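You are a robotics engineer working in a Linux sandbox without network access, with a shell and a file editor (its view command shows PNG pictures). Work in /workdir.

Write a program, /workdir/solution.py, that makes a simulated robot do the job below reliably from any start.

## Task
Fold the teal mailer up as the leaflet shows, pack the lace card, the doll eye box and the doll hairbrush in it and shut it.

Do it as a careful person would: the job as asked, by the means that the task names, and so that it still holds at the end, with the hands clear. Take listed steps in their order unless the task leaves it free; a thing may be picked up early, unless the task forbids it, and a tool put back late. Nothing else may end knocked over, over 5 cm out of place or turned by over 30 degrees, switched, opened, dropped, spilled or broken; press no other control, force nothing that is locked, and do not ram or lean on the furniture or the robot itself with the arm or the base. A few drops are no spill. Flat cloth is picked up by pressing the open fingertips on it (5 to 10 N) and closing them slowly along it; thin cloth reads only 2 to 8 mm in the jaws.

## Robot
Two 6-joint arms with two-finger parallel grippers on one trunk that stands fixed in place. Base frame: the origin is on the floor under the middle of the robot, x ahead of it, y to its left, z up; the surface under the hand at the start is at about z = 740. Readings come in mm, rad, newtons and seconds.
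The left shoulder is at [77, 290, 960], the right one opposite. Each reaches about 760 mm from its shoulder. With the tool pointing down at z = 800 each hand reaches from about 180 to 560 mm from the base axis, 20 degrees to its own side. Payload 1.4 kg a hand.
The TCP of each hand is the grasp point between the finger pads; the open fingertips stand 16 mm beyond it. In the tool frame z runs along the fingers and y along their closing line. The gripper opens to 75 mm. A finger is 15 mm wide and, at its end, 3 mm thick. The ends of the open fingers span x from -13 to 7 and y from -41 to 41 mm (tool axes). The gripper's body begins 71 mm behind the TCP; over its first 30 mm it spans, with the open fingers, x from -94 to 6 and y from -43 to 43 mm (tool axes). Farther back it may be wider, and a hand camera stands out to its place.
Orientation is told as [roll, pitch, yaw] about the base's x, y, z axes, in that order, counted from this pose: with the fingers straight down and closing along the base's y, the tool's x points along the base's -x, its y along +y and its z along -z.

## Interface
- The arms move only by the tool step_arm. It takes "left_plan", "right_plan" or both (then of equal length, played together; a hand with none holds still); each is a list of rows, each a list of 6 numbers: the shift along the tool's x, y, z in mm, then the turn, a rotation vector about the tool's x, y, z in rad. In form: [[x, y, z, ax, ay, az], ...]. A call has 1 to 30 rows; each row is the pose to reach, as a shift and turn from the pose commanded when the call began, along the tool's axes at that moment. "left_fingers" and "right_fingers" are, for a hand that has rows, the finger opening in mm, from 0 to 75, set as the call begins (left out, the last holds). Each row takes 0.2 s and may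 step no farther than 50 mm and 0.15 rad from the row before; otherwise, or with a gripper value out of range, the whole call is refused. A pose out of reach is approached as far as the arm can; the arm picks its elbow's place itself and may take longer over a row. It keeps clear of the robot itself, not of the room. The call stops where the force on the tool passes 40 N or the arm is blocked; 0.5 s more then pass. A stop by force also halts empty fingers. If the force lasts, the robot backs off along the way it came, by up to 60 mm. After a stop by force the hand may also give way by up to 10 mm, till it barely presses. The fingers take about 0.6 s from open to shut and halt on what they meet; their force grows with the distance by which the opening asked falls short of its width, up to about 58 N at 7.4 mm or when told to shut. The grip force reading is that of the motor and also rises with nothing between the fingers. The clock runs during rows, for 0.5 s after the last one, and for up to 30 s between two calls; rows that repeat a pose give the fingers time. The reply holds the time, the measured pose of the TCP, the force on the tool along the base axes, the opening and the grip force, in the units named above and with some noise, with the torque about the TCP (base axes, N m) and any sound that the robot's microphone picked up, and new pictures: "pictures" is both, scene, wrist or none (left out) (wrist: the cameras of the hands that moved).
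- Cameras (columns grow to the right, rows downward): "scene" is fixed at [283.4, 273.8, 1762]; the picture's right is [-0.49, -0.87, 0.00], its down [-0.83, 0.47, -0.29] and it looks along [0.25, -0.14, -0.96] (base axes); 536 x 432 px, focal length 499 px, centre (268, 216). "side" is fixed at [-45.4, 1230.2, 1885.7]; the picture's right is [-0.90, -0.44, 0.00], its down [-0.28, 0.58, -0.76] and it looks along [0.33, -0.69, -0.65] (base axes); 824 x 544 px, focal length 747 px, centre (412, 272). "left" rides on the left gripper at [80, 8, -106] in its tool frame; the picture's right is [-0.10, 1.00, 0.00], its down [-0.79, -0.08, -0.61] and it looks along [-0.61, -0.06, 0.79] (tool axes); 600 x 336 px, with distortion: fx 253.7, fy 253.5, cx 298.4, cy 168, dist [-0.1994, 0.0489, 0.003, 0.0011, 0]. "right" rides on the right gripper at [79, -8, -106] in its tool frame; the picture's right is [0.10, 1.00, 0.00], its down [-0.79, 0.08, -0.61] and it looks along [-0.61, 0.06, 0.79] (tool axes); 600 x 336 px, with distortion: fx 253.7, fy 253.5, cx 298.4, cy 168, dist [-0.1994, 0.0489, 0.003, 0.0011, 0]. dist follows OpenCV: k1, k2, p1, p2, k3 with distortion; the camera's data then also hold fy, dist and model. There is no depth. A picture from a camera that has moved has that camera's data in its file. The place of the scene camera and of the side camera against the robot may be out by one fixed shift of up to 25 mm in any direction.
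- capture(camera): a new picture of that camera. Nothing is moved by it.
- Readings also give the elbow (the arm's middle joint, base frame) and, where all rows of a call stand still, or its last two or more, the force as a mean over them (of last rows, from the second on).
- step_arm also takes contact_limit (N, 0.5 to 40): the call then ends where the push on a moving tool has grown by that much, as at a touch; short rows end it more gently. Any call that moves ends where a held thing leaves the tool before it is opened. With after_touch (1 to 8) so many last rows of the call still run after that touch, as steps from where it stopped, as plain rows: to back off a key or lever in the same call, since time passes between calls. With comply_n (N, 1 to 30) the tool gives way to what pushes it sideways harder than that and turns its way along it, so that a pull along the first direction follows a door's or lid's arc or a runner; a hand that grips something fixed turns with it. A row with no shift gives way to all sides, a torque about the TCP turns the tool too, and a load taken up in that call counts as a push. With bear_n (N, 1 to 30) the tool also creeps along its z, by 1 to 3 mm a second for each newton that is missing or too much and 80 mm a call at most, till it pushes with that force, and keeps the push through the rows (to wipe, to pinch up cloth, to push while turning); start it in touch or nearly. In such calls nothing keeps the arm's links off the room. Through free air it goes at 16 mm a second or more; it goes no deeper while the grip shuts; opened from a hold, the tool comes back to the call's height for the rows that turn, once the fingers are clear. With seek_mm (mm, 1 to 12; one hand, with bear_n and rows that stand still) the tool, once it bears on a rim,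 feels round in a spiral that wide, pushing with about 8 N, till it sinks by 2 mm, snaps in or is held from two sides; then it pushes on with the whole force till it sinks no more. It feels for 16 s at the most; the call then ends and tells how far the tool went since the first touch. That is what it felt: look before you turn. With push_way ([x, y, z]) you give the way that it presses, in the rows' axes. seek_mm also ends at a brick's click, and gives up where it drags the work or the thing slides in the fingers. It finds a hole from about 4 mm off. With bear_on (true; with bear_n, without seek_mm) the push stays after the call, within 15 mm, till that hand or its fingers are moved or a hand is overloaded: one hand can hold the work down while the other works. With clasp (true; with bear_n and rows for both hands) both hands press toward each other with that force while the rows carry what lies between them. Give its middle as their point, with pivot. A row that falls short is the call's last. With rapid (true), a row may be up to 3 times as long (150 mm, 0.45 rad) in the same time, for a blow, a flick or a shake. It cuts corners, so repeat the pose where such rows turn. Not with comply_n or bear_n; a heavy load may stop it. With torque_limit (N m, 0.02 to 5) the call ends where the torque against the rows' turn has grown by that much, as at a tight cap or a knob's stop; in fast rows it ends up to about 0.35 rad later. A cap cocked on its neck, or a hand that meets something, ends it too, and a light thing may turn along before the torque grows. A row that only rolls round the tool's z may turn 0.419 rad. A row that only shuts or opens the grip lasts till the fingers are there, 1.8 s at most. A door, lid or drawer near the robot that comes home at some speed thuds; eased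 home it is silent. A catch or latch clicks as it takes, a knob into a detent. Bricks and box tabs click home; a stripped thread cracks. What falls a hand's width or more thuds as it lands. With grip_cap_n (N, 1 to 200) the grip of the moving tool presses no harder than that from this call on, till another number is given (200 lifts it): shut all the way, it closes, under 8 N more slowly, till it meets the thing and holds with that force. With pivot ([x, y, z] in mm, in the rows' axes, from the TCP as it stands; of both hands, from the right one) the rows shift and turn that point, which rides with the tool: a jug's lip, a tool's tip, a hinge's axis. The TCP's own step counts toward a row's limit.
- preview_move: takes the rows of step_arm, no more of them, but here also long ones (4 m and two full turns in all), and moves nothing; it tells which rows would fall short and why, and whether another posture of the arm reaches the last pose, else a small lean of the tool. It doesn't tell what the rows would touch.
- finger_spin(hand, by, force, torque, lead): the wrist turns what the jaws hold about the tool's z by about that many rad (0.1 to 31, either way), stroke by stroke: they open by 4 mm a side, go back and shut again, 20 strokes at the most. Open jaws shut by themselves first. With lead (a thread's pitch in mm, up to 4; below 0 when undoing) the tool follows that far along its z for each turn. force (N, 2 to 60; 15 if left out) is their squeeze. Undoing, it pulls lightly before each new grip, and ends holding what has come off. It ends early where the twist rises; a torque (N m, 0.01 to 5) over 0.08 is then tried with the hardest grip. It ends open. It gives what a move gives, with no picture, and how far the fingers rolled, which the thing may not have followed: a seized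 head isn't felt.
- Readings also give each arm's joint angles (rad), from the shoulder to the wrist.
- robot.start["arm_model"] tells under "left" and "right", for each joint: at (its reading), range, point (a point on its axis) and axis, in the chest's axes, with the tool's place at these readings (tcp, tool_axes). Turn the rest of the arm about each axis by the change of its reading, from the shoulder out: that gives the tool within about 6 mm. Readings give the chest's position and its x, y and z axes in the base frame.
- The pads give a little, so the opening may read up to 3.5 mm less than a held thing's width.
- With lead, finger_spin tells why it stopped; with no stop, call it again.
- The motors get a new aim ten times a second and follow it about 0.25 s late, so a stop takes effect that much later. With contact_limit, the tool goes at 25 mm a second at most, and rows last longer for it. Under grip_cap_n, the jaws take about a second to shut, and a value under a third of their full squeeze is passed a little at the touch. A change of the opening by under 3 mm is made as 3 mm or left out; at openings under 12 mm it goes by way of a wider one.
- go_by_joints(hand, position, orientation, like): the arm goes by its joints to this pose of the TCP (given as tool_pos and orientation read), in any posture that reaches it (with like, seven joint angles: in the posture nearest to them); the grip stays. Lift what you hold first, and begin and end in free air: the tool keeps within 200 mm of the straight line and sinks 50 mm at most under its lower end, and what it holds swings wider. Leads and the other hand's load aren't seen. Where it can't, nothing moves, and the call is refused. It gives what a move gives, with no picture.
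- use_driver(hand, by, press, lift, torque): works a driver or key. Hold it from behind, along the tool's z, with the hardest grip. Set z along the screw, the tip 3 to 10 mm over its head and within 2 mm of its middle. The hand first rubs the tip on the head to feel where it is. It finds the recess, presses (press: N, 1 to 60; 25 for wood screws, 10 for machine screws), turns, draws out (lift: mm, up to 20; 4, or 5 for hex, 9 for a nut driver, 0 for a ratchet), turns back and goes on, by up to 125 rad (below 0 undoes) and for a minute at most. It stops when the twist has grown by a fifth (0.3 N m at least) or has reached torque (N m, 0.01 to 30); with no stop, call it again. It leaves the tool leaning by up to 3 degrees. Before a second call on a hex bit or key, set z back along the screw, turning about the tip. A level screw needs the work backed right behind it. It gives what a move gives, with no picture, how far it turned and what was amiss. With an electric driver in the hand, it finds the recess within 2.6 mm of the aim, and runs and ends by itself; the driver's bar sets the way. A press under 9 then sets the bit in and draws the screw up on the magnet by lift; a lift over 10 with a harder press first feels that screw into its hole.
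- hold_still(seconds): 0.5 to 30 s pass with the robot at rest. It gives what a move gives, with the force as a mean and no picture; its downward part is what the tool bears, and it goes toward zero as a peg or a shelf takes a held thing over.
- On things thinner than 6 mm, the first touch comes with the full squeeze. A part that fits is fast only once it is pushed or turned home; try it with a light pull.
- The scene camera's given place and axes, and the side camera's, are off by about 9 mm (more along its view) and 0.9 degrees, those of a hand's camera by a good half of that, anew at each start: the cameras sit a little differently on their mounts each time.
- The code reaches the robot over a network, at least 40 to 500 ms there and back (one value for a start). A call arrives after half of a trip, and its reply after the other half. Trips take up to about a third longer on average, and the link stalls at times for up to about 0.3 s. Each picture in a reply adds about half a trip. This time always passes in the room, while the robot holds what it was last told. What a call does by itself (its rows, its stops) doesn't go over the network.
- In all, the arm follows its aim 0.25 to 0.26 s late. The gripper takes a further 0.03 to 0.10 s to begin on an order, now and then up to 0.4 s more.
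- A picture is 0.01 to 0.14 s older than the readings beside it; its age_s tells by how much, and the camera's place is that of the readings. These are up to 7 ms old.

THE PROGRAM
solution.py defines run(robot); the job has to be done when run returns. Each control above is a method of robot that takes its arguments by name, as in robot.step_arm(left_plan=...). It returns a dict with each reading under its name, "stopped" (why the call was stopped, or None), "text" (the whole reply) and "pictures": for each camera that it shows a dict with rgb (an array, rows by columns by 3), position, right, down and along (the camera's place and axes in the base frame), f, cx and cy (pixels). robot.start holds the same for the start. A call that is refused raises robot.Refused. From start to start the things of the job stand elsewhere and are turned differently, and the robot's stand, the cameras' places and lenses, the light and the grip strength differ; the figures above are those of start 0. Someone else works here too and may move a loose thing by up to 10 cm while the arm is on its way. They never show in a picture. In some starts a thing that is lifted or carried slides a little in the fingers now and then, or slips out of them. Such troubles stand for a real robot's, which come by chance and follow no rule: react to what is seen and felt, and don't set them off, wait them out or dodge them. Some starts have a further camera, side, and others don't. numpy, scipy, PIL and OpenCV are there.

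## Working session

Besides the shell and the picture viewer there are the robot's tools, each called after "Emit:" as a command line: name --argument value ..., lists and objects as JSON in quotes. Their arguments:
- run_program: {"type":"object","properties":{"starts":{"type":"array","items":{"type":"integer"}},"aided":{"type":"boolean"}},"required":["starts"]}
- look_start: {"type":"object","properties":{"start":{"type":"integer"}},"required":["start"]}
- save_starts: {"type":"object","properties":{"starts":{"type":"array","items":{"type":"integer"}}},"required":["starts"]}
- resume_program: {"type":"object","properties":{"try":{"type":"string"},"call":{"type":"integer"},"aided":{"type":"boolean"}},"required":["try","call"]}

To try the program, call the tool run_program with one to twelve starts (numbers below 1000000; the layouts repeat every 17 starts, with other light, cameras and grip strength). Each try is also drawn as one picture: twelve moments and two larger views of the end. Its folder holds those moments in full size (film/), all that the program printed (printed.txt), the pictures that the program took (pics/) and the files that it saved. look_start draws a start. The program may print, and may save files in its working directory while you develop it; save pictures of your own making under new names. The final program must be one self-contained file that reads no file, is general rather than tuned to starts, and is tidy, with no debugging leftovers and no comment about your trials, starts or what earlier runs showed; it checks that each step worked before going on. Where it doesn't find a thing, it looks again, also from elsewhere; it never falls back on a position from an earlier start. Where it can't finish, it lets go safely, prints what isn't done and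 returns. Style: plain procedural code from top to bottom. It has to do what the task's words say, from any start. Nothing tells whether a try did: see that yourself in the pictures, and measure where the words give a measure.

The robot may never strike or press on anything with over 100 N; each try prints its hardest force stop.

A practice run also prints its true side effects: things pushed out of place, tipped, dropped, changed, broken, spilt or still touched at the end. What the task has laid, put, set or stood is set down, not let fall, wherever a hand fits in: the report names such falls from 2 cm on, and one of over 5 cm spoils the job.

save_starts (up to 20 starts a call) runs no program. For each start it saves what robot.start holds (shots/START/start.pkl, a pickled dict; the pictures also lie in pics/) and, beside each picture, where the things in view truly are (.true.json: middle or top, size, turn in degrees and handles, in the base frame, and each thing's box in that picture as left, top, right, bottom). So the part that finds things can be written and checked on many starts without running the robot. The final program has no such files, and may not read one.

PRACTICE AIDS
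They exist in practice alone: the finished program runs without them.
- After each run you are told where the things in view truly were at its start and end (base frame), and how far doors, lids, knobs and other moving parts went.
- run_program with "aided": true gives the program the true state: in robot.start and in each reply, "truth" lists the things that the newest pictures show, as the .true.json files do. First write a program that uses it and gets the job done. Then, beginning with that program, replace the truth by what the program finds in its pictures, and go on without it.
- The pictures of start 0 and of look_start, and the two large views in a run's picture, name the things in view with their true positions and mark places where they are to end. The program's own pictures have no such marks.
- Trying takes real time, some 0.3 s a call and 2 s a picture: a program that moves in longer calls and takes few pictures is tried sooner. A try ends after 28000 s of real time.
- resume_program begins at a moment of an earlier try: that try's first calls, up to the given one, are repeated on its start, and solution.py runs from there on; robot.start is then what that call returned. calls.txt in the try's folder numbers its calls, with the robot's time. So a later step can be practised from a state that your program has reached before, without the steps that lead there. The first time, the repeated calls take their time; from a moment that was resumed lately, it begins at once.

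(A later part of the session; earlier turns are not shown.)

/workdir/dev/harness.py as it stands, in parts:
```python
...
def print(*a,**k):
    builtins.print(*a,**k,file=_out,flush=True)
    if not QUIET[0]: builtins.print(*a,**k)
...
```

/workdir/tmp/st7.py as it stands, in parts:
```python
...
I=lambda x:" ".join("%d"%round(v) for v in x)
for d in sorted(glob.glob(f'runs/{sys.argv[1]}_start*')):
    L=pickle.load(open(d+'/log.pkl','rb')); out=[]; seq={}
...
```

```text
truly, parts that move: teal mailer front wall turns from 90 (shut) to 0 (open) degrees: 0 at the start, 0 to 143.7 on the way, 89.4 at the end; teal mailer right outer wall turns from 90 (shut) to 0 (open) degrees: -0 at the start, -0.1 to 90.4 on the way, 89.6 at the end; teal mailer back wall turns from 90 (shut) to 0 (open) degrees: -0 at the start, -0.1 to 147.5 on the way, 90.9 at the end; teal mailer right front ear turns from 90 (shut) to 0 (open) degrees: -0 at the start, -18.1 to 164.6 on the way, 89.5 at the end; teal mailer right back ear turns from 90 (shut) to 0 (open) degrees: 0 at the start, -23.7 to 162.7 on the way, 89.6 at the end; teal mailer right wall top turns from 90 (shut) to 0 (open) degrees: 0 at the start, -1.9 to 91.4 on the way, 89 at the end; teal mailer left outer wall turns from 90 (shut) to 0 (open) degrees: 0 at the start, -1.6 to 90.4 on the way, 89.6 at the end; teal mailer left inner wall turns from 90 (shut) to 0 (open) degrees: 0 at the start, 0 to 137.9 on the way, 91 at the end

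start 1035: the program ran to its end; ended at 1802 s after 1021 calls; force stops 0; side effects: none; picture: runs/133_start1035/film.png
truly, at the start (base frame, mm): teal mailer middle [361.0, 55.0, 741.0], turned -68.0 degrees; lace card middle [251.0, -179.0, 748.0], turned -71.0 degrees; teal mailer inside top [365.0, 56.0, 743.0], turned -68.0 degrees; doll eye box middle [597.0, -77.0, 748.0], turned -12.0 degrees; doll hairbrush middle [566.0, -165.0, 748.0], turned -91.0 degrees; teal mailer left outer wall middle [310.0, 180.0, 741.0], turned to 0.0 degrees (shut 90.0, open 0.0); teal mailer front wall middle [271.0, 18.0, 741.0], turned to 0.0 degrees (shut 90.0, open 0.0); teal mailer left front ear middle [225.0, 131.0, 741.0], turned to -0.0 degrees (shut 90.0, open 0.0); teal mailer left wall top middle [295.0, 216.0, 741.0], turned to 0.0 degrees (shut 90.0, open 0.0); teal mailer back wall middle [452.0, 92.0, 741.0], turned to -0.0 degrees (shut 90.0, open 0.0); teal mailer left back ear middle [404.0, 205.0, 741.0], turned to 0.0 degrees (shut 90.0, open 0.0); pinned hair strip middle [285.0, -308.0, 756.0], turned 180.0 degrees; teal mailer left inner wall middle [280.0, 253.0, 741.0], turned to 0.0 degrees (shut 90.0, open 0.0); teal mailer right front ear middle [318.0, -96.0, 741.0], turned to -0.0 degrees (shut 90.0, open 0.0); pinned hair strip middle [341.0, -308.0, 756.0], turned -180.0 degrees; teal mailer right outer wall middle [412.0, -70.0, 741.0], turned to -0.0 degrees (shut 90.0, open 0.0)
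truly, at the end (base frame, mm): teal mailer middle [401.0, 82.0, 741.0], turned -97.0 degrees; lace card middle [407.0, 120.0, 751.0], turned 172.0 degrees; teal mailer inside top [405.0, 82.0, 743.0], turned -97.0 degrees; doll eye box middle [392.0, 37.0, 751.0], turned 171.0 degrees; doll hairbrush middle [397.0, 78.0, 751.0], turned 173.0 degrees; teal mailer right wall top middle [389.0, -12.0, 815.0], turned to 89.6 degrees (shut 90.0, open 0.0); teal mailer left wall top middle [414.0, 177.0, 815.0], turned to 88.6 degrees (shut 90.0, open 0.0); teal mailer right lid wing middle [392.0, -3.0, 785.0], turned to 92.7 degrees (shut 90.0, open 0.0); teal mailer right outer wall middle [388.0, -15.0, 778.0], turned to 89.6 degrees (shut 90.0, open 0.0); teal mailer left front ear middle [380.0, 181.0, 777.0], turned to 89.5 degrees (shut 90.0, open 0.0); teal mailer right inner wall middle [389.0, -8.0, 779.0], turned to 89.8 degrees (shut 90.0, open 0.0); teal mailer right front ear middle [355.0, -8.0, 777.0], turned to 89.6 degrees (shut 90.0, open 0.0); teal mailer left lid wing middle [414.0, 166.0, 785.0], turned to 94.0 degrees (shut 90.0, open 0.0); teal mailer left outer wall middle [414.0, 180.0, 778.0], turned to 89.6 degrees (shut 90.0, open 0.0); teal mailer left inner wall middle [413.0, 173.0, 779.0], turned to 90.8 degrees (shut 90.0, open 0.0); teal mailer right back ear middle [422.0, -16.0, 776.0], turned to 89.6 degrees (shut 90.0, open 0.0)
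truly, parts that move: teal mailer left outer wall turns from 90 (shut) to 0 (open) degrees: 0 at the start, -3.8 to 90.3 on the way, 89.6 at the end; teal mailer front wall turns from 90 (shut) to 0 (open) degrees: 0 at the start, 0 to 143.5 on the way, 89.5 at the end; teal mailer left front ear turns from 90 (shut) to 0 (open) degrees: -0 at the start, -15.8 to 164.6 on the way, 89.5 at the end; teal mailer left wall top turns from 90 (shut) to 0 (open) degrees: 0 at the start, -0.6 to 90.9 on the way, 88.6 at the end; teal mailer back wall turns from 90 (shut) to 0 (open) degrees: -0 at the start, -0.1 to 146.4 on the way, 90.8 at the end; teal mailer left back ear turns from 90 (shut) to 0 (open) degrees: 0 at the start, -21.5 to 166.8 on the way, 89.6 at the end; teal mailer left inner wall turns from 90 (shut) to 0 (open) degrees: 0 at the start, 0 to 137.5 on the way, 90.8 at the end; teal mailer right front ear turns from 90 (shut) to 0 (open) degrees: -0 at the start, -17.7 to 162.9 on the way, 89.6 at the end
```

```bash
cd /workdir; ls runs/133_start1024/film runs/133_start1024/pics | head -30; ls runs/133_start1024/pics | tail -12; python3 -c "
from PIL import Image
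import glob
for f in sorted(glob.glob('runs/133_start1024/film/*'))[-3:]: print(f,Image.open(f).size)
print(Image.open('runs/133_start1024/film.png').size)"
```

```text
runs/133_start1024/film:
00_0s.png
01_87s.png
02_165s.png
03_349s.png
04_539s.png
05_730s.png
06_896s.png
07_1052s.png
08_1258s.png
09_1452s.png
10_1561s.png
11_1729s.png

runs/133_start1024/pics:
000_left.json
000_left.png
000_right.json
000_right.png
000_scene.json
000_scene.png
000_side.json
000_side.png
007_scene.json
007_scene.png
011_left.json
011_left.png
016_left.json
016_left.png
020_left.json
943_right.json
943_right.png
944_scene.json
944_scene.png
979_left.json
979_left.png
980_right.json
980_right.png
981_scene.json
981_scene.png
983_left.json
983_left.png
runs/133_start1024/film/09_1452s.png (640, 400)
runs/133_start1024/film/10_1561s.png (640, 400)
runs/133_start1024/film/11_1729s.png (640, 400)
(1280, 1000)
```

View /workdir/runs/133_start1024/film.png

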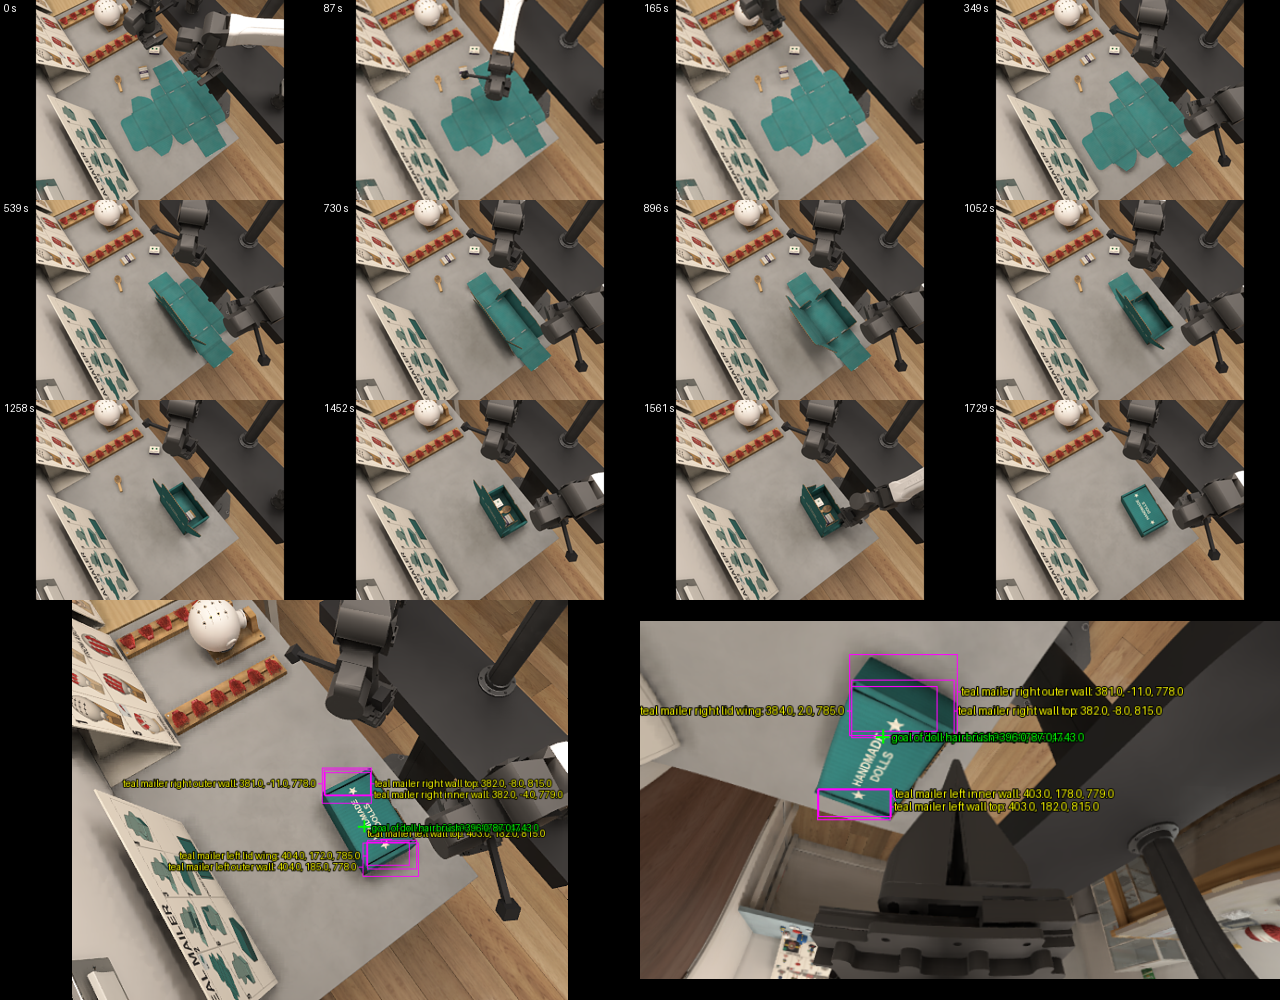

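```bash
cd /workdir && cat > dev/ends.py <<'EOF'
# ends.py NNN: for each try of a batch the mailer before the lid and at the end
import sys,glob,cv2,numpy as np
def crop(f,half):
    im=cv2.imread(f); b,g,r=[im[...,i].astype(int) for i in range(3)]
    m=((g>r*1.35+8)&(b>r*1.25+5)).astype(np.uint8); n,l,s,c=cv2.connectedComponentsWithStats(cv2.morphologyEx(m,cv2.MORPH_CLOSE,np.ones((3,3))))
    x,y=c[1+s[1:,4].argmax()].astype(int); im=np.pad(im,((half,half),(half,half),(0,0)))[y:y+2*half,x:x+2*half]
    return (255*(cv2.resize(im,(176,176),interpolation=cv2.INTER_CUBIC)/255)**.7).astype(np.uint8)
T=[]
for d in sorted(glob.glob(f'runs/{sys.argv[1]}_start*')):
    F=sorted(glob.glob(d+'/film/*.png')); R=sorted(glob.glob(d+'/pics/*_right.png'),key=lambda f:int(f.split('/')[-1].split('_')[0]))
    t=np.hstack([crop(F[-2],62),crop(F[-1],62),crop(R[-1],95)]); cv2.putText(t,d.split('start')[1],(3,14),0,.5,(0,255,255),1); T.append(t)
T+=[0*T[0]]*(-len(T)%3)
cv2.imwrite('tmp/ends.png',np.vstack([np.hstack(T[i:i+3]) for i in range(0,len(T),3)]))
EOF
python3 dev/ends.py 133
```

```text
(no output)
```

View /workdir/tmp/ends.png

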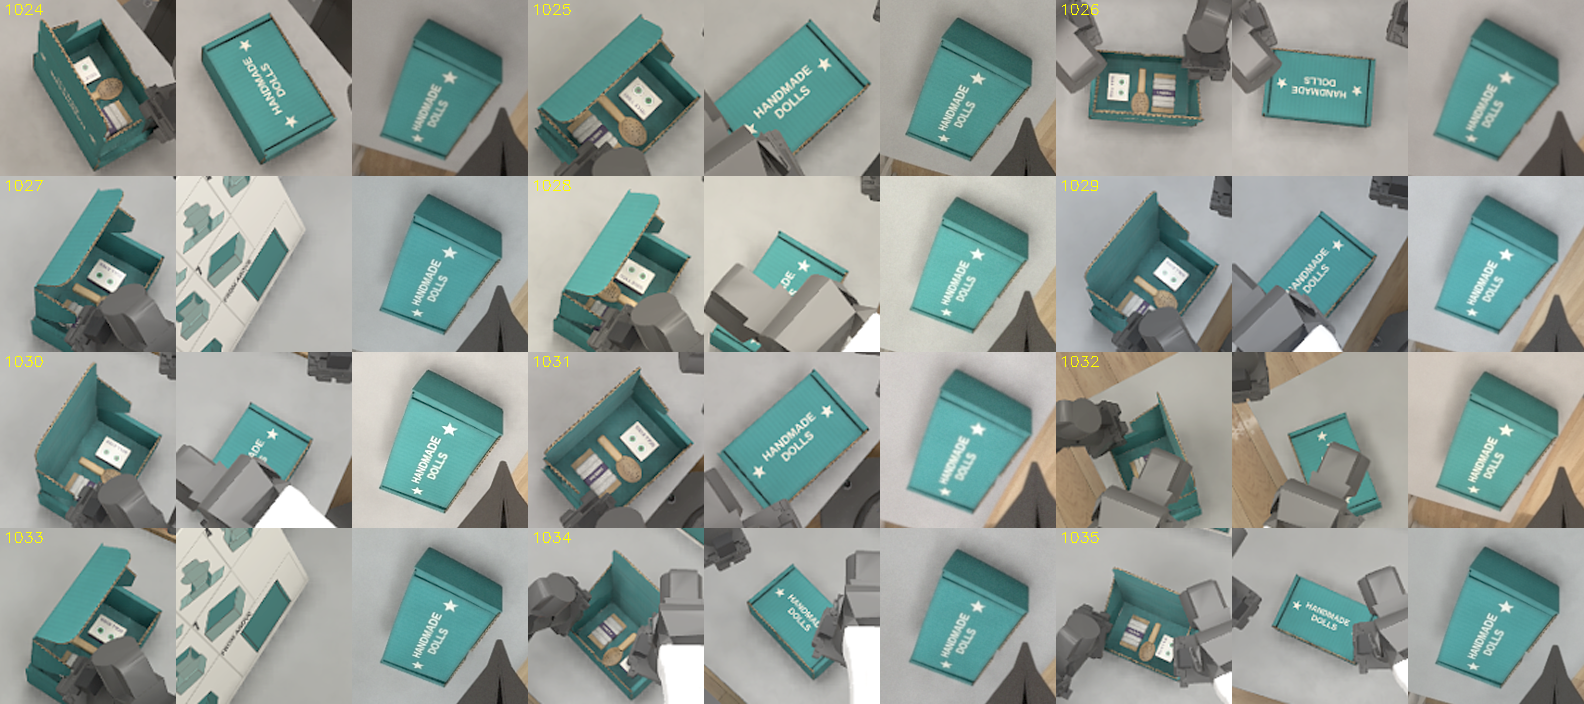

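```bash
cd /workdir && for s in 1026 1029 1032 1033; do echo $s $(grep go_by runs/133_start$s/calls.txt | cut -d' ' -f1 | tr '\n' ' '); done; cat > dev/pics.py <<'EOF'
# pics.py run lo hi cams [run lo hi cams ...]
import sys,glob,cv2,numpy as np
rows=[]; a=sys.argv[1:]
for i in range(0,len(a),4):
    n,s=a[i].split('.'); T=[]
    for f in sorted(glob.glob(f'runs/{n}_start{s}/pics/*.png'),key=lambda f:int(f.split('/')[-1].split('_')[0])):
        k,c=f.split('/')[-1][:-4].split('_')
        if int(a[i+1])<=int(k)<=int(a[i+2]) and c in a[i+3]:
            im=cv2.imread(f); im=im[::-1,::-1] if c in('left','right') else im; im=cv2.resize(im,(400,int(400*im.shape[0]/im.shape[1])))
            im=np.pad(im,((0,max(0,260-len(im))),(0,0),(0,0)))[:260].copy(); cv2.putText(im,f'{s} {k} {c}',(3,14),0,.5,(0,255,255),1); T.append(im)
    T=T[:4]; rows.append(np.hstack(T+[np.zeros((260,400,3),np.uint8)]*(4-len(T))))
cv2.imwrite('tmp/a.png',np.vstack(rows))
EOF
```

```text
1026 1 3 122 125 645 648 728 731
1029 1 3 602 605 676 679
1032 1 3 578 581 661 664 702 705
1033 1 3 624 627
```

```bash
cd /workdir && cmp solution.py tmp/final_v3.py && echo same && wc solution.py && ls -d */ | head -20 && ls tries 2>/dev/null | tail -14
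```

```text
same
  2369  14882 113620 solution.py
__pycache__/
dev/
pics/
runs/
shots/
src/
start0/
tmp/
```

```bash
cd /workdir; cat dev/pics.py; cat dev/ends.py
```

```text
# pics.py run lo hi cams [run lo hi cams ...]
import sys,glob,cv2,numpy as np
rows=[]; a=sys.argv[1:]
for i in range(0,len(a),4):
    n,s=a[i].split('.'); T=[]
    for f in sorted(glob.glob(f'runs/{n}_start{s}/pics/*.png'),key=lambda f:int(f.split('/')[-1].split('_')[0])):
        k,c=f.split('/')[-1][:-4].split('_')
        if int(a[i+1])<=int(k)<=int(a[i+2]) and c in a[i+3]:
            im=cv2.imread(f); im=im[::-1,::-1] if c in('left','right') else im; im=cv2.resize(im,(400,int(400*im.shape[0]/im.shape[1])))
            im=np.pad(im,((0,max(0,260-len(im))),(0,0),(0,0)))[:260].copy(); cv2.putText(im,f'{s} {k} {c}',(3,14),0,.5,(0,255,255),1); T.append(im)
    T=T[:4]; rows.append(np.hstack(T+[np.zeros((260,400,3),np.uint8)]*(4-len(T))))
cv2.imwrite('tmp/a.png',np.vstack(rows))
# ends.py NNN: for each try of a batch the mailer before the lid and at the end
import sys,glob,cv2,numpy as np
def crop(f,half):
    im=cv2.imread(f); b,g,r=[im[...,i].astype(int) for i in range(3)]
    m=((g>r*1.35+8)&(b>r*1.25+5)).astype(np.uint8); n,l,s,c=cv2.connectedComponentsWithStats(cv2.morphologyEx(m,cv2.MORPH_CLOSE,np.ones((3,3))))
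    x,y=c[1+s[1:,4].argmax()].astype(int); im=np.pad(im,((half,half),(half,half),(0,0)))[y:y+2*half,x:x+2*half]
    return (255*(cv2.resize(im,(176,176),interpolation=cv2.INTER_CUBIC)/255)**.7).astype(np.uint8)
T=[]
for d in sorted(glob.glob(f'runs/{sys.argv[1]}_start*')):
    F=sorted(glob.glob(d+'/film/*.png')); R=sorted(glob.glob(d+'/pics/*_right.png'),key=lambda f:int(f.split('/')[-1].split('_')[0]))
    t=np.hstack([crop(F[-2],62),crop(F[-1],62),crop(R[-1],95)]); cv2.putText(t,d.split('start')[1],(3,14),0,.5,(0,255,255),1); T.append(t)
T+=[0*T[0]]*(-len(T)%3)
cv2.imwrite('tmp/ends.png',np.vstack([np.hstack(T[i:i+3]) for i in range(0,len(T),3)]))
```

```bash
cd /workdir && for s in 1026 1029 1032 1031 1033; do echo "== $s"; cat runs/133_start$s/printed.txt | tail -8; ls runs/133_start$s | tr '\n' ' '; echo; grep -n -i "stop\|slip\|left the\|thud\|reach" runs/133_start$s/calls.txt | cut -c1-220 | head; done; head -5 runs/133_start1026/calls.txt | cut -c1-200
```

```text
== 1026
Backing off: stopped in row 8 (right hand): the held thing left the tool; the commanded pose is now the measured one
calls.txt film film.png pics printed.txt solution.py 
== 1029
Backing off: the fingers have lost what they held
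calls.txt film film.png pics printed.txt solution.py 
== 1032
Backing off: stopped in row 7 (right hand): the held thing left the tool; the commanded pose is now the measured one
calls.txt film film.png pics printed.txt solution.py 
== 1031
Backing off: the left hand cannot reach [554. 291. 809.]
calls.txt film film.png pics printed.txt solution.py 
== 1033
calls.txt film film.png pics printed.txt solution.py 
1 1.0 s go_by_joints
2 5.9 s step_arm
3 6.9 s go_by_joints
4 9.6 s step_arm
5 9.9 s capture
```

```bash
cd /workdir && for s in 1026 1029 1032; do echo "== $s"; ls runs/133_start$s/pics/*.png | sed 's/.*\///; s/.png//' | sort -n | tr '\n' ' '; echo; wc -l runs/133_start$s/calls.txt; done; grep -n "def pack\|def carry\|def set_down\|def pick\|def grasp\|def fetch\|def detours\|def rake\|def do_job\|def run\|def back_off" solution.py; wc -l src/*.py
```

```text
== 1026
000_left 000_right 000_scene 000_side 006_scene 010_left 015_left 020_left 025_left 030_left 035_left 040_left 045_left 050_left 055_left 060_left 065_left 071_right 076_right 081_right 086_right 091_right 096_right 100_right 105_right 110_right 114_right 119_right 124_right 126_scene 127_scene 130_right 134_right 137_right 156_left 157_right 158_scene 160_right 182_left 183_right 184_scene 186_right 204_left 205_right 206_scene 208_left 212_right 223_left 224_right 225_scene 228_left 246_left 247_right 248_scene 250_left 266_left 267_right 268_scene 270_left 287_left 288_right 289_scene 292_right 326_left 327_right 328_scene 330_right 367_left 368_right 369_scene 372_left 376_right 386_left 387_right 388_scene 390_right 404_left 405_right 406_scene 408_right 424_left 425_right 426_scene 429_left 433_right 444_left 445_right 446_scene 448_right 480_left 481_right 482_scene 484_left 508_left 509_right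 510_scene 512_left 537_left 538_right 539_scene 541_right 564_left 565_right 566_scene 568_right 592_left 593_right 594_scene 598_left 599_right 600_scene 602_right 626_right 627_scene 653_right 654_scene 703_left 704_right 705_scene 709_left 710_right 711_scene 713_left 737_left 787_left 788_right 789_scene 791_right 811_left 812_right 813_scene 815_right 827_right 841_left 842_right 843_scene 846_right 861_left 862_right 863_scene 867_right 870_right 879_right 893_left 894_right 895_scene 897_right 906_right 916_left 917_right 918_scene 920_right 929_left 930_scene 966_left 967_right 968_scene 970_left 985_right 986_scene 1024_left 1025_right 1026_scene 1028_left 1040_right 1041_scene 1076_left 1077_right 1078_scene 1080_left 1113_left 1114_right 1115_scene 1117_left 1127_left 1133_right 1141_left 1142_right 1143_scene 
1089 runs/133_start1026/calls.txt
== 1029
000_left 000_right 000_scene 000_side 007_scene 011_left 016_left 021_left 026_left 031_left 036_left 041_left 046_left 051_left 056_left 061_left 066_left 072_right 077_right 082_right 087_right 091_right 096_right 101_right 106_right 110_right 115_right 120_right 124_right 127_scene 128_scene 131_right 135_right 138_right 157_left 158_right 159_scene 164_right 166_left 172_right 182_left 183_right 184_scene 186_left 190_right 200_left 201_right 202_scene 204_left 219_left 220_right 221_scene 223_left 238_left 239_right 240_scene 242_left 258_left 259_right 260_scene 263_right 298_left 299_right 300_scene 303_right 340_left 341_right 342_scene 345_left 349_right 360_left 361_right 362_scene 364_right 381_left 382_right 383_scene 386_left 390_right 401_left 402_right 403_scene 405_right 438_left 439_right 440_scene 442_left 467_left 468_right 469_scene 471_left 496_left 497_right 498_scene 500_right 523_left 524_right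 525_scene 527_right 551_left 552_right 553_scene 557_left 558_right 559_scene 561_right 585_right 586_scene 612_right 613_scene 658_left 659_right 660_scene 664_left 665_right 666_scene 668_left 692_left 733_left 734_right 735_scene 737_right 757_left 758_right 759_scene 762_right 770_right 783_left 784_right 785_scene 788_right 799_right 811_left 812_right 813_scene 815_right 829_left 830_right 831_scene 833_right 853_left 854_right 855_scene 857_right 875_left 876_right 877_scene 879_right 888_right 902_left 903_right 904_scene 906_right 921_left 922_scene 958_left 959_right 960_scene 962_left 977_right 978_scene 1016_left 1017_right 1018_scene 1020_left 1035_right 1036_scene 1071_left 1072_right 1073_scene 1075_left 1108_left 1109_right 1110_scene 1112_left 1122_left 1128_right 1136_left 1137_right 1138_scene 
1086 runs/133_start1029/calls.txt
== 1032
000_left 000_right 000_scene 000_side 007_scene 011_left 016_left 020_left 025_left 030_left 035_left 039_left 044_left 049_left 054_left 059_left 064_left 070_right 075_right 080_right 085_right 090_right 094_right 099_right 104_right 108_right 113_right 118_right 122_right 125_scene 126_scene 129_right 133_right 136_left 140_right 151_left 152_right 153_scene 155_left 160_right 170_left 171_right 172_scene 174_left 192_left 193_right 194_scene 196_left 214_left 215_right 216_scene 218_left 234_left 235_right 236_scene 239_right 274_left 275_right 276_scene 278_right 316_left 317_right 318_scene 321_left 325_right 336_left 337_right 338_scene 340_right 357_left 358_right 359_scene 362_left 366_right 377_left 378_right 379_scene 381_right 413_left 414_right 415_scene 417_left 442_left 443_right 444_scene 446_left 471_left 472_right 473_scene 475_right 498_left 499_right 500_scene 502_right 526_left 527_right 528_scene 532_left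 533_right 534_scene 536_right 560_right 561_scene 585_right 586_scene 632_left 633_right 634_scene 638_left 639_right 640_scene 642_left 666_left 717_left 718_right 719_scene 721_right 736_left 737_right 738_scene 741_right 758_left 759_right 760_scene 764_right 766_right 777_right 790_left 791_right 792_scene 794_right 802_right 816_left 817_right 818_scene 820_right 842_left 843_right 844_scene 847_right 857_right 870_left 871_right 872_scene 874_right 889_left 890_scene 926_left 927_right 928_scene 930_left 945_right 946_scene 984_left 985_right 986_scene 988_left 999_right 1000_scene 1033_left 1034_right 1035_scene 1037_left 1070_left 1071_right 1072_scene 1074_left 1084_left 1090_right 1098_left 1099_right 1100_scene 
1048 runs/133_start1032/calls.txt
1122:def detours(hand, ends):
1309:def back_off(trouble):
1952:def rake(name):
2005:def pick_up(name, grasp, doubt):
2104:def pack(name):
2342:def do_job():
2362:def run(robot):
    92 src/a_math.py
   267 src/b_arm.py
   100 src/c_mailer.py
   235 src/d_vision.py
    82 src/d_vision2.py
   116 src/d_vision3.py
   106 src/e_start.py
   204 src/f_hand.py
   119 src/f_look.py
   160 src/g_fold.py
   111 src/h_walls.py
   273 src/i_sides.py
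   259 src/j_things.py
   200 src/k_lid.py
    45 src/l_run.py
  2369 total
```

```bash
cd /workdir && cat src/l_run.py
```

```text
# ---------------------------------------------------------------- the job

def fold(name, least, step, *arguments):
    """Repeats a step till the pictures show a fold at so many degrees or more; a side has to be latched as well."""
    for tries_left in range(5, -1, -1):
        if S.mailer.angles[name] >= least and ("outer" not in name or is_latched(name.split()[0])):
            S.aside = np.zeros(3)
            return
        if not tries_left:
            raise Trouble(f"the mailer's {name} would not fold")
        try:
            step(*arguments)
        except Trouble as trouble:
            back_off(trouble)
        look([name])


def do_job():
    for name in ("front", "left inner", "left wing"):
        fold(name, 11, crease, name)
    fold("back", 35, lift_back_wall)
    fold("back", 72, bend_back_wall)
    fold("right inner", 11, crease, "right inner")
    fold("front", 73, fold_front_wall)
    fold("back", 68, bend_back_wall)
    for name in ("right front ear", "right back ear", "left front ear", "left back ear"):
        fold(name, 72, fold_ear, name)
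    for side in HANDS:
        fold(f"{side} outer", 80, fold_side, side)
    for name in LOOKS:
        pack(name)
    for side in HANDS:
        fold(f"{side} wing", 82, fold_wing, side)
    fold("tuck", 50, bend_tuck)
    fold("lid", 83, shut_lid)


def run(robot):
    begin(robot)
    try:
        get_ready()
        do_job()
    except Trouble as trouble:
        back_off(trouble)
        print("Not finished:", trouble)
```

```bash
cd /workdir && cat src/j_things.py
```

```text
# ---------------------------------------------------------------- moving the things

# Where each thing can be gripped: how far along it, the fingers' turn against it (degrees), its width there, and the cost.
GRIPS = {"lace card": [(0, 0, 44, 0)], "doll eye box": [(0, 0, 40, 0), (0, 90, 52, 2)], "doll hairbrush": [(-12, 0, 13, 0), (-28, 0, 13, 2)]}
PACKING_PLACE = vec(385, 72, 0)
SLOTS = {"lace card": (5, 44), "doll eye box": (0, -45), "doll hairbrush": (4, -1)}


def make_grasps(name):
    """Ways to grip a thing, the best first, with the hand's pose in the thing's frame. Those of cost 0 fit in the mailer."""
    grasps = []
    for (along, twist, width, cost), flip, skew, pitch, roll in product(
            GRIPS[name], (0, 180), (0, 15, -15, 30, -30, 42, -42, 54, -54), (29, 22, 36, 40, 44, 10, 0, -12), (0, 9, -9, 17, -17)):
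        span = width / np.cos(np.radians(skew)) + 22 * np.tan(np.radians(abs(skew)))
        if span > 67 or span * np.sin(np.radians(abs(roll))) > 11 or (abs(skew) > 15 and along == -12):
            continue
        ahead = turn([0, 0, np.radians(twist + flip + skew)])[:, 0]
        R, opening = turn(np.radians(roll) * ahead) @ attitude(leaning(ahead, pitch), -ahead), min(span + 26, 75)
        grasps.append(SimpleNamespace(
            hold=resting(R, vec(along, 0, 1.5) + pitch / 9 * ahead, opening), opening=opening, width=width, span=span, pitch=pitch,
            turn=twist + flip + skew, cost=cost + abs(skew) / 10 + abs(roll) / 5 + max(abs(pitch - 29) - 7, 0) / 7))
    return sorted(grasps, key=lambda grasp: (grasp.cost, abs(grasp.pitch - 29)))


def above(pose, height=45):
    """A pose over another; far out, it is drawn a little toward the arm's base."""
    inward = (S.arms["right"].points[0] - pose[:3, 3]) * (1, 1, 0)
    return raised(pose, height * (UP + np.interp(np.linalg.norm(inward), (380, 480), (0, 0.25)) * unit(inward)))


def is_free(pose, opening, room, elbow=38):
    """Whether the right hand has room in a pose and over it, with its elbow bent by so many degrees or more."""
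    q = posture("right", pose)
    if q is None or room(q, opening) < 4:
        return False
    high, miss = motor_angles("right", above(pose), q)
    return miss < 1 and room(high, 75 * (opening > 0)) > 4 and min(q[ELBOW], high[ELBOW]) > np.radians(elbow)


def choose_grasp(name, place):
    """The best grasp of a thing for which there is room, or None."""
    room, grasps = surroundings("right", name), make_grasps(name)
    for elbow, grasp in product((32, 24), grasps):
        if is_free(on_table(*place) @ grasp.hold, grasp.opening, room, elbow):
            return grasp
    return None


def spare_room(middles, goal):
    """How far balls on the table are from the mailer, on its way to a goal, and from where its right flap is taken up."""
    stops = [SimpleNamespace(place=place, angles=S.mailer.angles) for place in np.linspace(S.mailer.place, goal, 5)]
    gaps = [panel_gaps(vec(list(panel_poses(stop).values())), middles - 6 * UP, THING_BALL).min(0) for stop in stops]
    if S.mailer.angles["right outer"] < 45:
        gaps.append(box_gaps((vec(-68, -300, 0), vec(62, -240, 20), 0), apply(inverse(on_table(*goal)), middles), THING_BALL))
    return np.min(gaps, 0)


def clearances(name, places, goal):
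    """How far a thing would be from all else at these places."""
    others = np.vstack([thing_balls(n, place) for n, place in S.things.items() if n != name] + [1e4 * UP])
    middles = np.vstack([thing_balls(name, place) for place in places])
    gaps = [cdist(middles, others).min(1) - 30, middles[:, 0] - S.station[0] - TABLE_EDGE + 3, spare_room(middles, goal) - 5]
    return np.min(gaps + [box_gaps(box, middles, THING_BALL) for box in S.obstacles], 0).reshape(len(places), -1).min(1)


def choose_spot(name, grasp, goal):
    """A place on the table where a thing is out of the way and easy to grip again."""
    base, ranked, room = S.arms["right"].points[0], [], surroundings("right", name)
    for x in np.arange(S.station[0] + TABLE_EDGE + 30, 641, 12):
        rows = vec(list(product([x], np.arange(S.station[1] - 200, -20, 12), np.radians([0, 17, -17, 35, -35, 60, -60, 90, -90]))))
        places = np.c_[rows[:, :2], np.arctan2(rows[:, 1] - base[1], x - base[0]) + rows[:, 2] - np.radians(grasp.turn)]
        gaps, reach = clearances(name, places, goal), np.hypot(x - base[0], rows[:, 1] - base[1])
        merits = np.minimum(gaps, 18) + np.minimum(gaps, 70) / 10 - abs(reach - 430) / 30 - 4 * abs(rows[:, 2]) - 9 * (rows[:, 1] < S.station[1])
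        ranked += [(merit, place) for merit, place, gap in zip(merits, places, gaps) if gap > 7]
    ranked, distinct = [place for _, place in sorted(ranked, key=lambda row: -row[0])], np.zeros((0, 3))
    for place in ranked:
        if not (abs(distinct - place) < (20, 20, 0.35)).all(1).any():
            distinct = np.vstack([distinct, place])
    for places, laters in ((distinct, [later for later in make_grasps(name) if later.cost == 0]), (ranked, [grasp])):
        for place in places:
            if is_free(on_table(*place) @ grasp.hold, grasp.span + 14, room):
                if any(is_free(on_table(*place) @ later.hold, later.opening + 6, room) for later in laters):
                    return place
    raise Trouble(f"there is no room to put the {name} aside")


def rake(name):
    """Draws a thing that cannot be gripped where it lies toward the open table, under the shut fingers."""
    place, base, room = S.things[name], S.arms["right"].points[0], surroundings("right", name)
    outward, ranked = unit((place - base) * (1, 1, 0)), []
    for angle, length in product(np.radians(np.arange(0, 360, 20)), (45, 75)):
        shift = length * turn([0, 0, angle])[:, 0]
        gaps = clearances(name, place + np.outer(np.linspace(0, 1, 6), shift), S.mailer.place)
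        if gaps.min() > min(gaps[0], 0) - 6:
            ranked.append((min(gaps[-1], 45) - abs(np.hypot(*(place + shift - base)[:2]) - 430) / 3, shift))
    for _, shift in sorted(ranked, key=lambda row: -row[0])[:6]:
        for lean, skew, roll in product((30, 45, 58, 15), np.radians((0, -20, 20, -40, 40, -60)), np.radians((0, -45, 45, -90))):
            ahead = turn([0, 0, skew]) @ outward
            R, top = attitude(leaning(ahead, lean), -ahead) @ turn([0, 0, roll]), vec(*place[:2], TABLE + 14)
            if all(is_free(resting(R, point), 0, room, 24) for point in (top, top + shift)):
                press_down("right", R, top, force=4)
                follow("right", [resting(R, top + shift)], step=6, push=1.5 * unit(shift) - 4 * UP, rest=3)
                return lift_off("right")
    raise Trouble(f"there is no way to get at the {name}")


def approach(name):
    """Brings the open right hand over a thing, looking until that stays where it is. Gives the grasp."""
    for _ in range(6):
        if name not in S.things:
            find_things([name])
        planned = S.things[name]
        grasp = choose_grasp(name, planned)
        if grasp is None:
            rake(name)
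            find_things([name], look())
            continue
        travel("right", above(on_table(*planned) @ grasp.hold), 75)
        view = take_view("right")
        fit, place = locate_thing(view, name, planned, 65)
        if fit < SURE:
            fit, place = locate_thing(view, name, planned, 130)
        if fit < SURE:
            del S.things[name]
            continue
        if name != "doll hairbrush":
            place[2] = planned[2] + wrap(place[2] - planned[2], np.pi)
        S.things[name] = place
        near = np.hypot(*(place - planned)[:2]) < 14 and abs(wrap(place[2] - planned[2])) < 0.25
        if near and is_free(on_table(*place) @ grasp.hold, grasp.opening, surroundings("right", name), 22):
            return grasp
    raise Trouble(f"the {name} was not found again from close by")


def check_grip():
    if S.reply["right_grip_width"] < 5:
        raise Trouble("the fingers have lost what they held")


def pick_up(name, grasp, doubt):
    """Grips a thing and lifts it, if it is as wide as expected to within so many mm."""
    pose, arm = on_table(*S.things[name]) @ grasp.hold, S.arms["right"]
    follow("right", [above(pose, 22)], step=10, fingers=grasp.opening)
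    settle("right", 1.5)
    follow("right", [above(pose, 10), pose], step=4, push=[0 * UP, -1.5 * UP], jolts=1)
    if fingertip("right")[2] > apply(pose, TIP)[2] + 6:
        raise Trouble(f"the fingers came down on the {name}")
    follow("right", [pose], fingers=0, push=-1.5 * UP, rest=8, grip_cap_n=14)
    if not max(grasp.width - doubt, 6) < S.reply["right_grip_width"] < grasp.span + doubt:
        raise Trouble(f"the fingers did not close on the {name}")
    S.taken = (name, S.things[name], pose)
    arm.load = apply(inverse(pose), thing_balls(name, S.things.pop(name)))
    follow("right", [pose, above(pose, 12), above(pose)], step=9)
    check_grip()


def put_down(pose, top):
    """Lowers what the right hand holds from a pose on top to one below, lets go of it and rises again."""
    rise = unit(top[:3, 3] - pose[:3, 3])
    follow("right", [raised(pose, 14 * rise)], step=12)
    settle("right", 1.5)
    width = follow("right", [pose], step=4, push=-UP)["right_grip_width"]
    check_grip()
    S.arms["right"].load = np.zeros((0, 3))
    follow("right", [pose], fingers=width + 13, rest=3, grip_cap_n=200)
    follow("right", [raised(pose, 22 * rise), top], step=10)


def put_on_table(name, place, pose):
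    travel("right", above(pose))
    put_down(pose, above(pose))
    S.things[name] = place


def put_aside(name, grasp, goal):
    place = choose_spot(name, grasp, goal)
    pick_up(name, grasp, 21)
    put_on_table(name, place, on_table(*place) @ grasp.hold)


def put_in(name, grasp):
    """Sets a thing in its slot, with the hand leaning clear of the lid and of the nearer side wall."""
    travel("left", PARKED["left"])
    pick_up(name, grasp, 7)
    u, v = SLOTS[name]
    tilt = np.radians([v / 11, grasp.pitch - 29, 0])
    slot = frame(turn(tilt), (u, v, CARD + abs(tilt[:2]) @ SIZES[name][::-1] / 2))
    pose = on_table(*S.mailer.place) @ slot @ on_table(0, 0, -np.radians(grasp.turn), 0) @ grasp.hold
    travel("right", raised(pose, way(-25, 0, 108)))
    make_sure("right")
    follow("right", [raised(pose, 98 * UP)], step=9)
    put_down(pose, raised(pose, 98 * UP))


def clear_way(goal):
    """Puts aside the things that lie where the blank is to be slid and worked on, as far as that can be done."""
    def in_way():
        return [name for name, place in S.things.items() if spare_room(thing_balls(name, place), goal).min() < 9 and tried.count(name) < 3]

    tried = []
    while in_way():
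        name = min(in_way(), key=lambda n: (tried.count(n), S.things[n][0]))
        try:
            grasp = approach(name)
            if name in in_way():
                put_aside(name, grasp, goal)
        except Trouble as trouble:
            back_off(trouble)
        tried.append(name)
        find_things(LOOKS, look())


def is_fuller(views):
    """Whether the pictures show something that is not teal on the mailer's floor, besides what has been packed before."""
    cells = [cell for cell in product(range(-48, 49, 8), range(-80, 81, 8))
             if all((abs(vec(cell) - SLOTS[name]) > vec(SIZES[name]) / 2 + 8).any() for name in S.packed)]
    points, votes = vec([spot(*cell, CARD + 10) for cell in cells]), 0
    for view in views:
        pixels = project(view.picture, view.camera, points)
        clear = (ray_hits(panel_poses(S.mailer), view.camera[:3, 3], points).min(1) > 1) & (sample(view.free, pixels) > 0.9)
        votes += clear * np.sign(0.22 - sample(view.tint, pixels))
    return (votes > 0).sum() > 14


def is_on_table(name, views):
    """Searches for a thing that may have slipped out of the fingers; it may also have fallen into the mailer."""
    S.things.pop(name, None)
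    try:
        find_things([name], views)
    except Trouble:
        if is_fuller(views):
            return False
        raise
    if (abs(apply(inverse(on_table(*S.mailer.place)), vec(*S.things[name][:2], 0))[:2]) < (60, 90)).all():
        del S.things[name]
    return name in S.things


def pack(name):
    """Puts a thing in the mailer; by way of an open place where it is hard to grip as it lies, or after two failures."""
    for tries in range(11):
        set_in = False
        try:
            slide_box(PACKING_PLACE)
            grasp = approach(name)
            if grasp.cost == 0 and tries % 3 < 2:
                put_in(name, grasp)
                set_in = True
            else:
                put_aside(name, grasp, S.mailer.place)
        except Trouble as trouble:
            back_off(trouble)
        views = look()
        if (set_in and is_fuller(views)) or not is_on_table(name, views):
            S.aside = np.zeros(3)
            return S.packed.append(name)
    raise Trouble(f"the {name} is not packed")
```

```bash
cd /workdir && python3 - <<'E'
import cv2,numpy as np
rows=[]
for s,ks in ((1026,(789,812,813,843,863,895,918)),(1029,(735,759,785,813,831,855,877,904)),(1032,(719,738,760,792,818,844,872))):
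    import glob
    T=[]
    for k in ks:
        f=f'runs/133_start{s}/pics/{k}_scene.png'
        im=cv2.imread(f)
        if im is None: continue
        t=cv2.resize(im[40:340,100:436],(336,300)); cv2.putText(t,f'{s} {k}',(3,14),0,.5,(0,255,255),1); T.append(t)
    T=T[:5]; T+=[0*T[0]]*(5-len(T)); rows.append(np.hstack(T))
cv2.imwrite('tmp/a.png',np.vstack(rows))
E
```

```text
[ WARN:0@0.019] global loadsave.cpp:275 findDecoder imread_('runs/133_start1026/pics/812_scene.png'): can't open/read file: check file path/integrity
```

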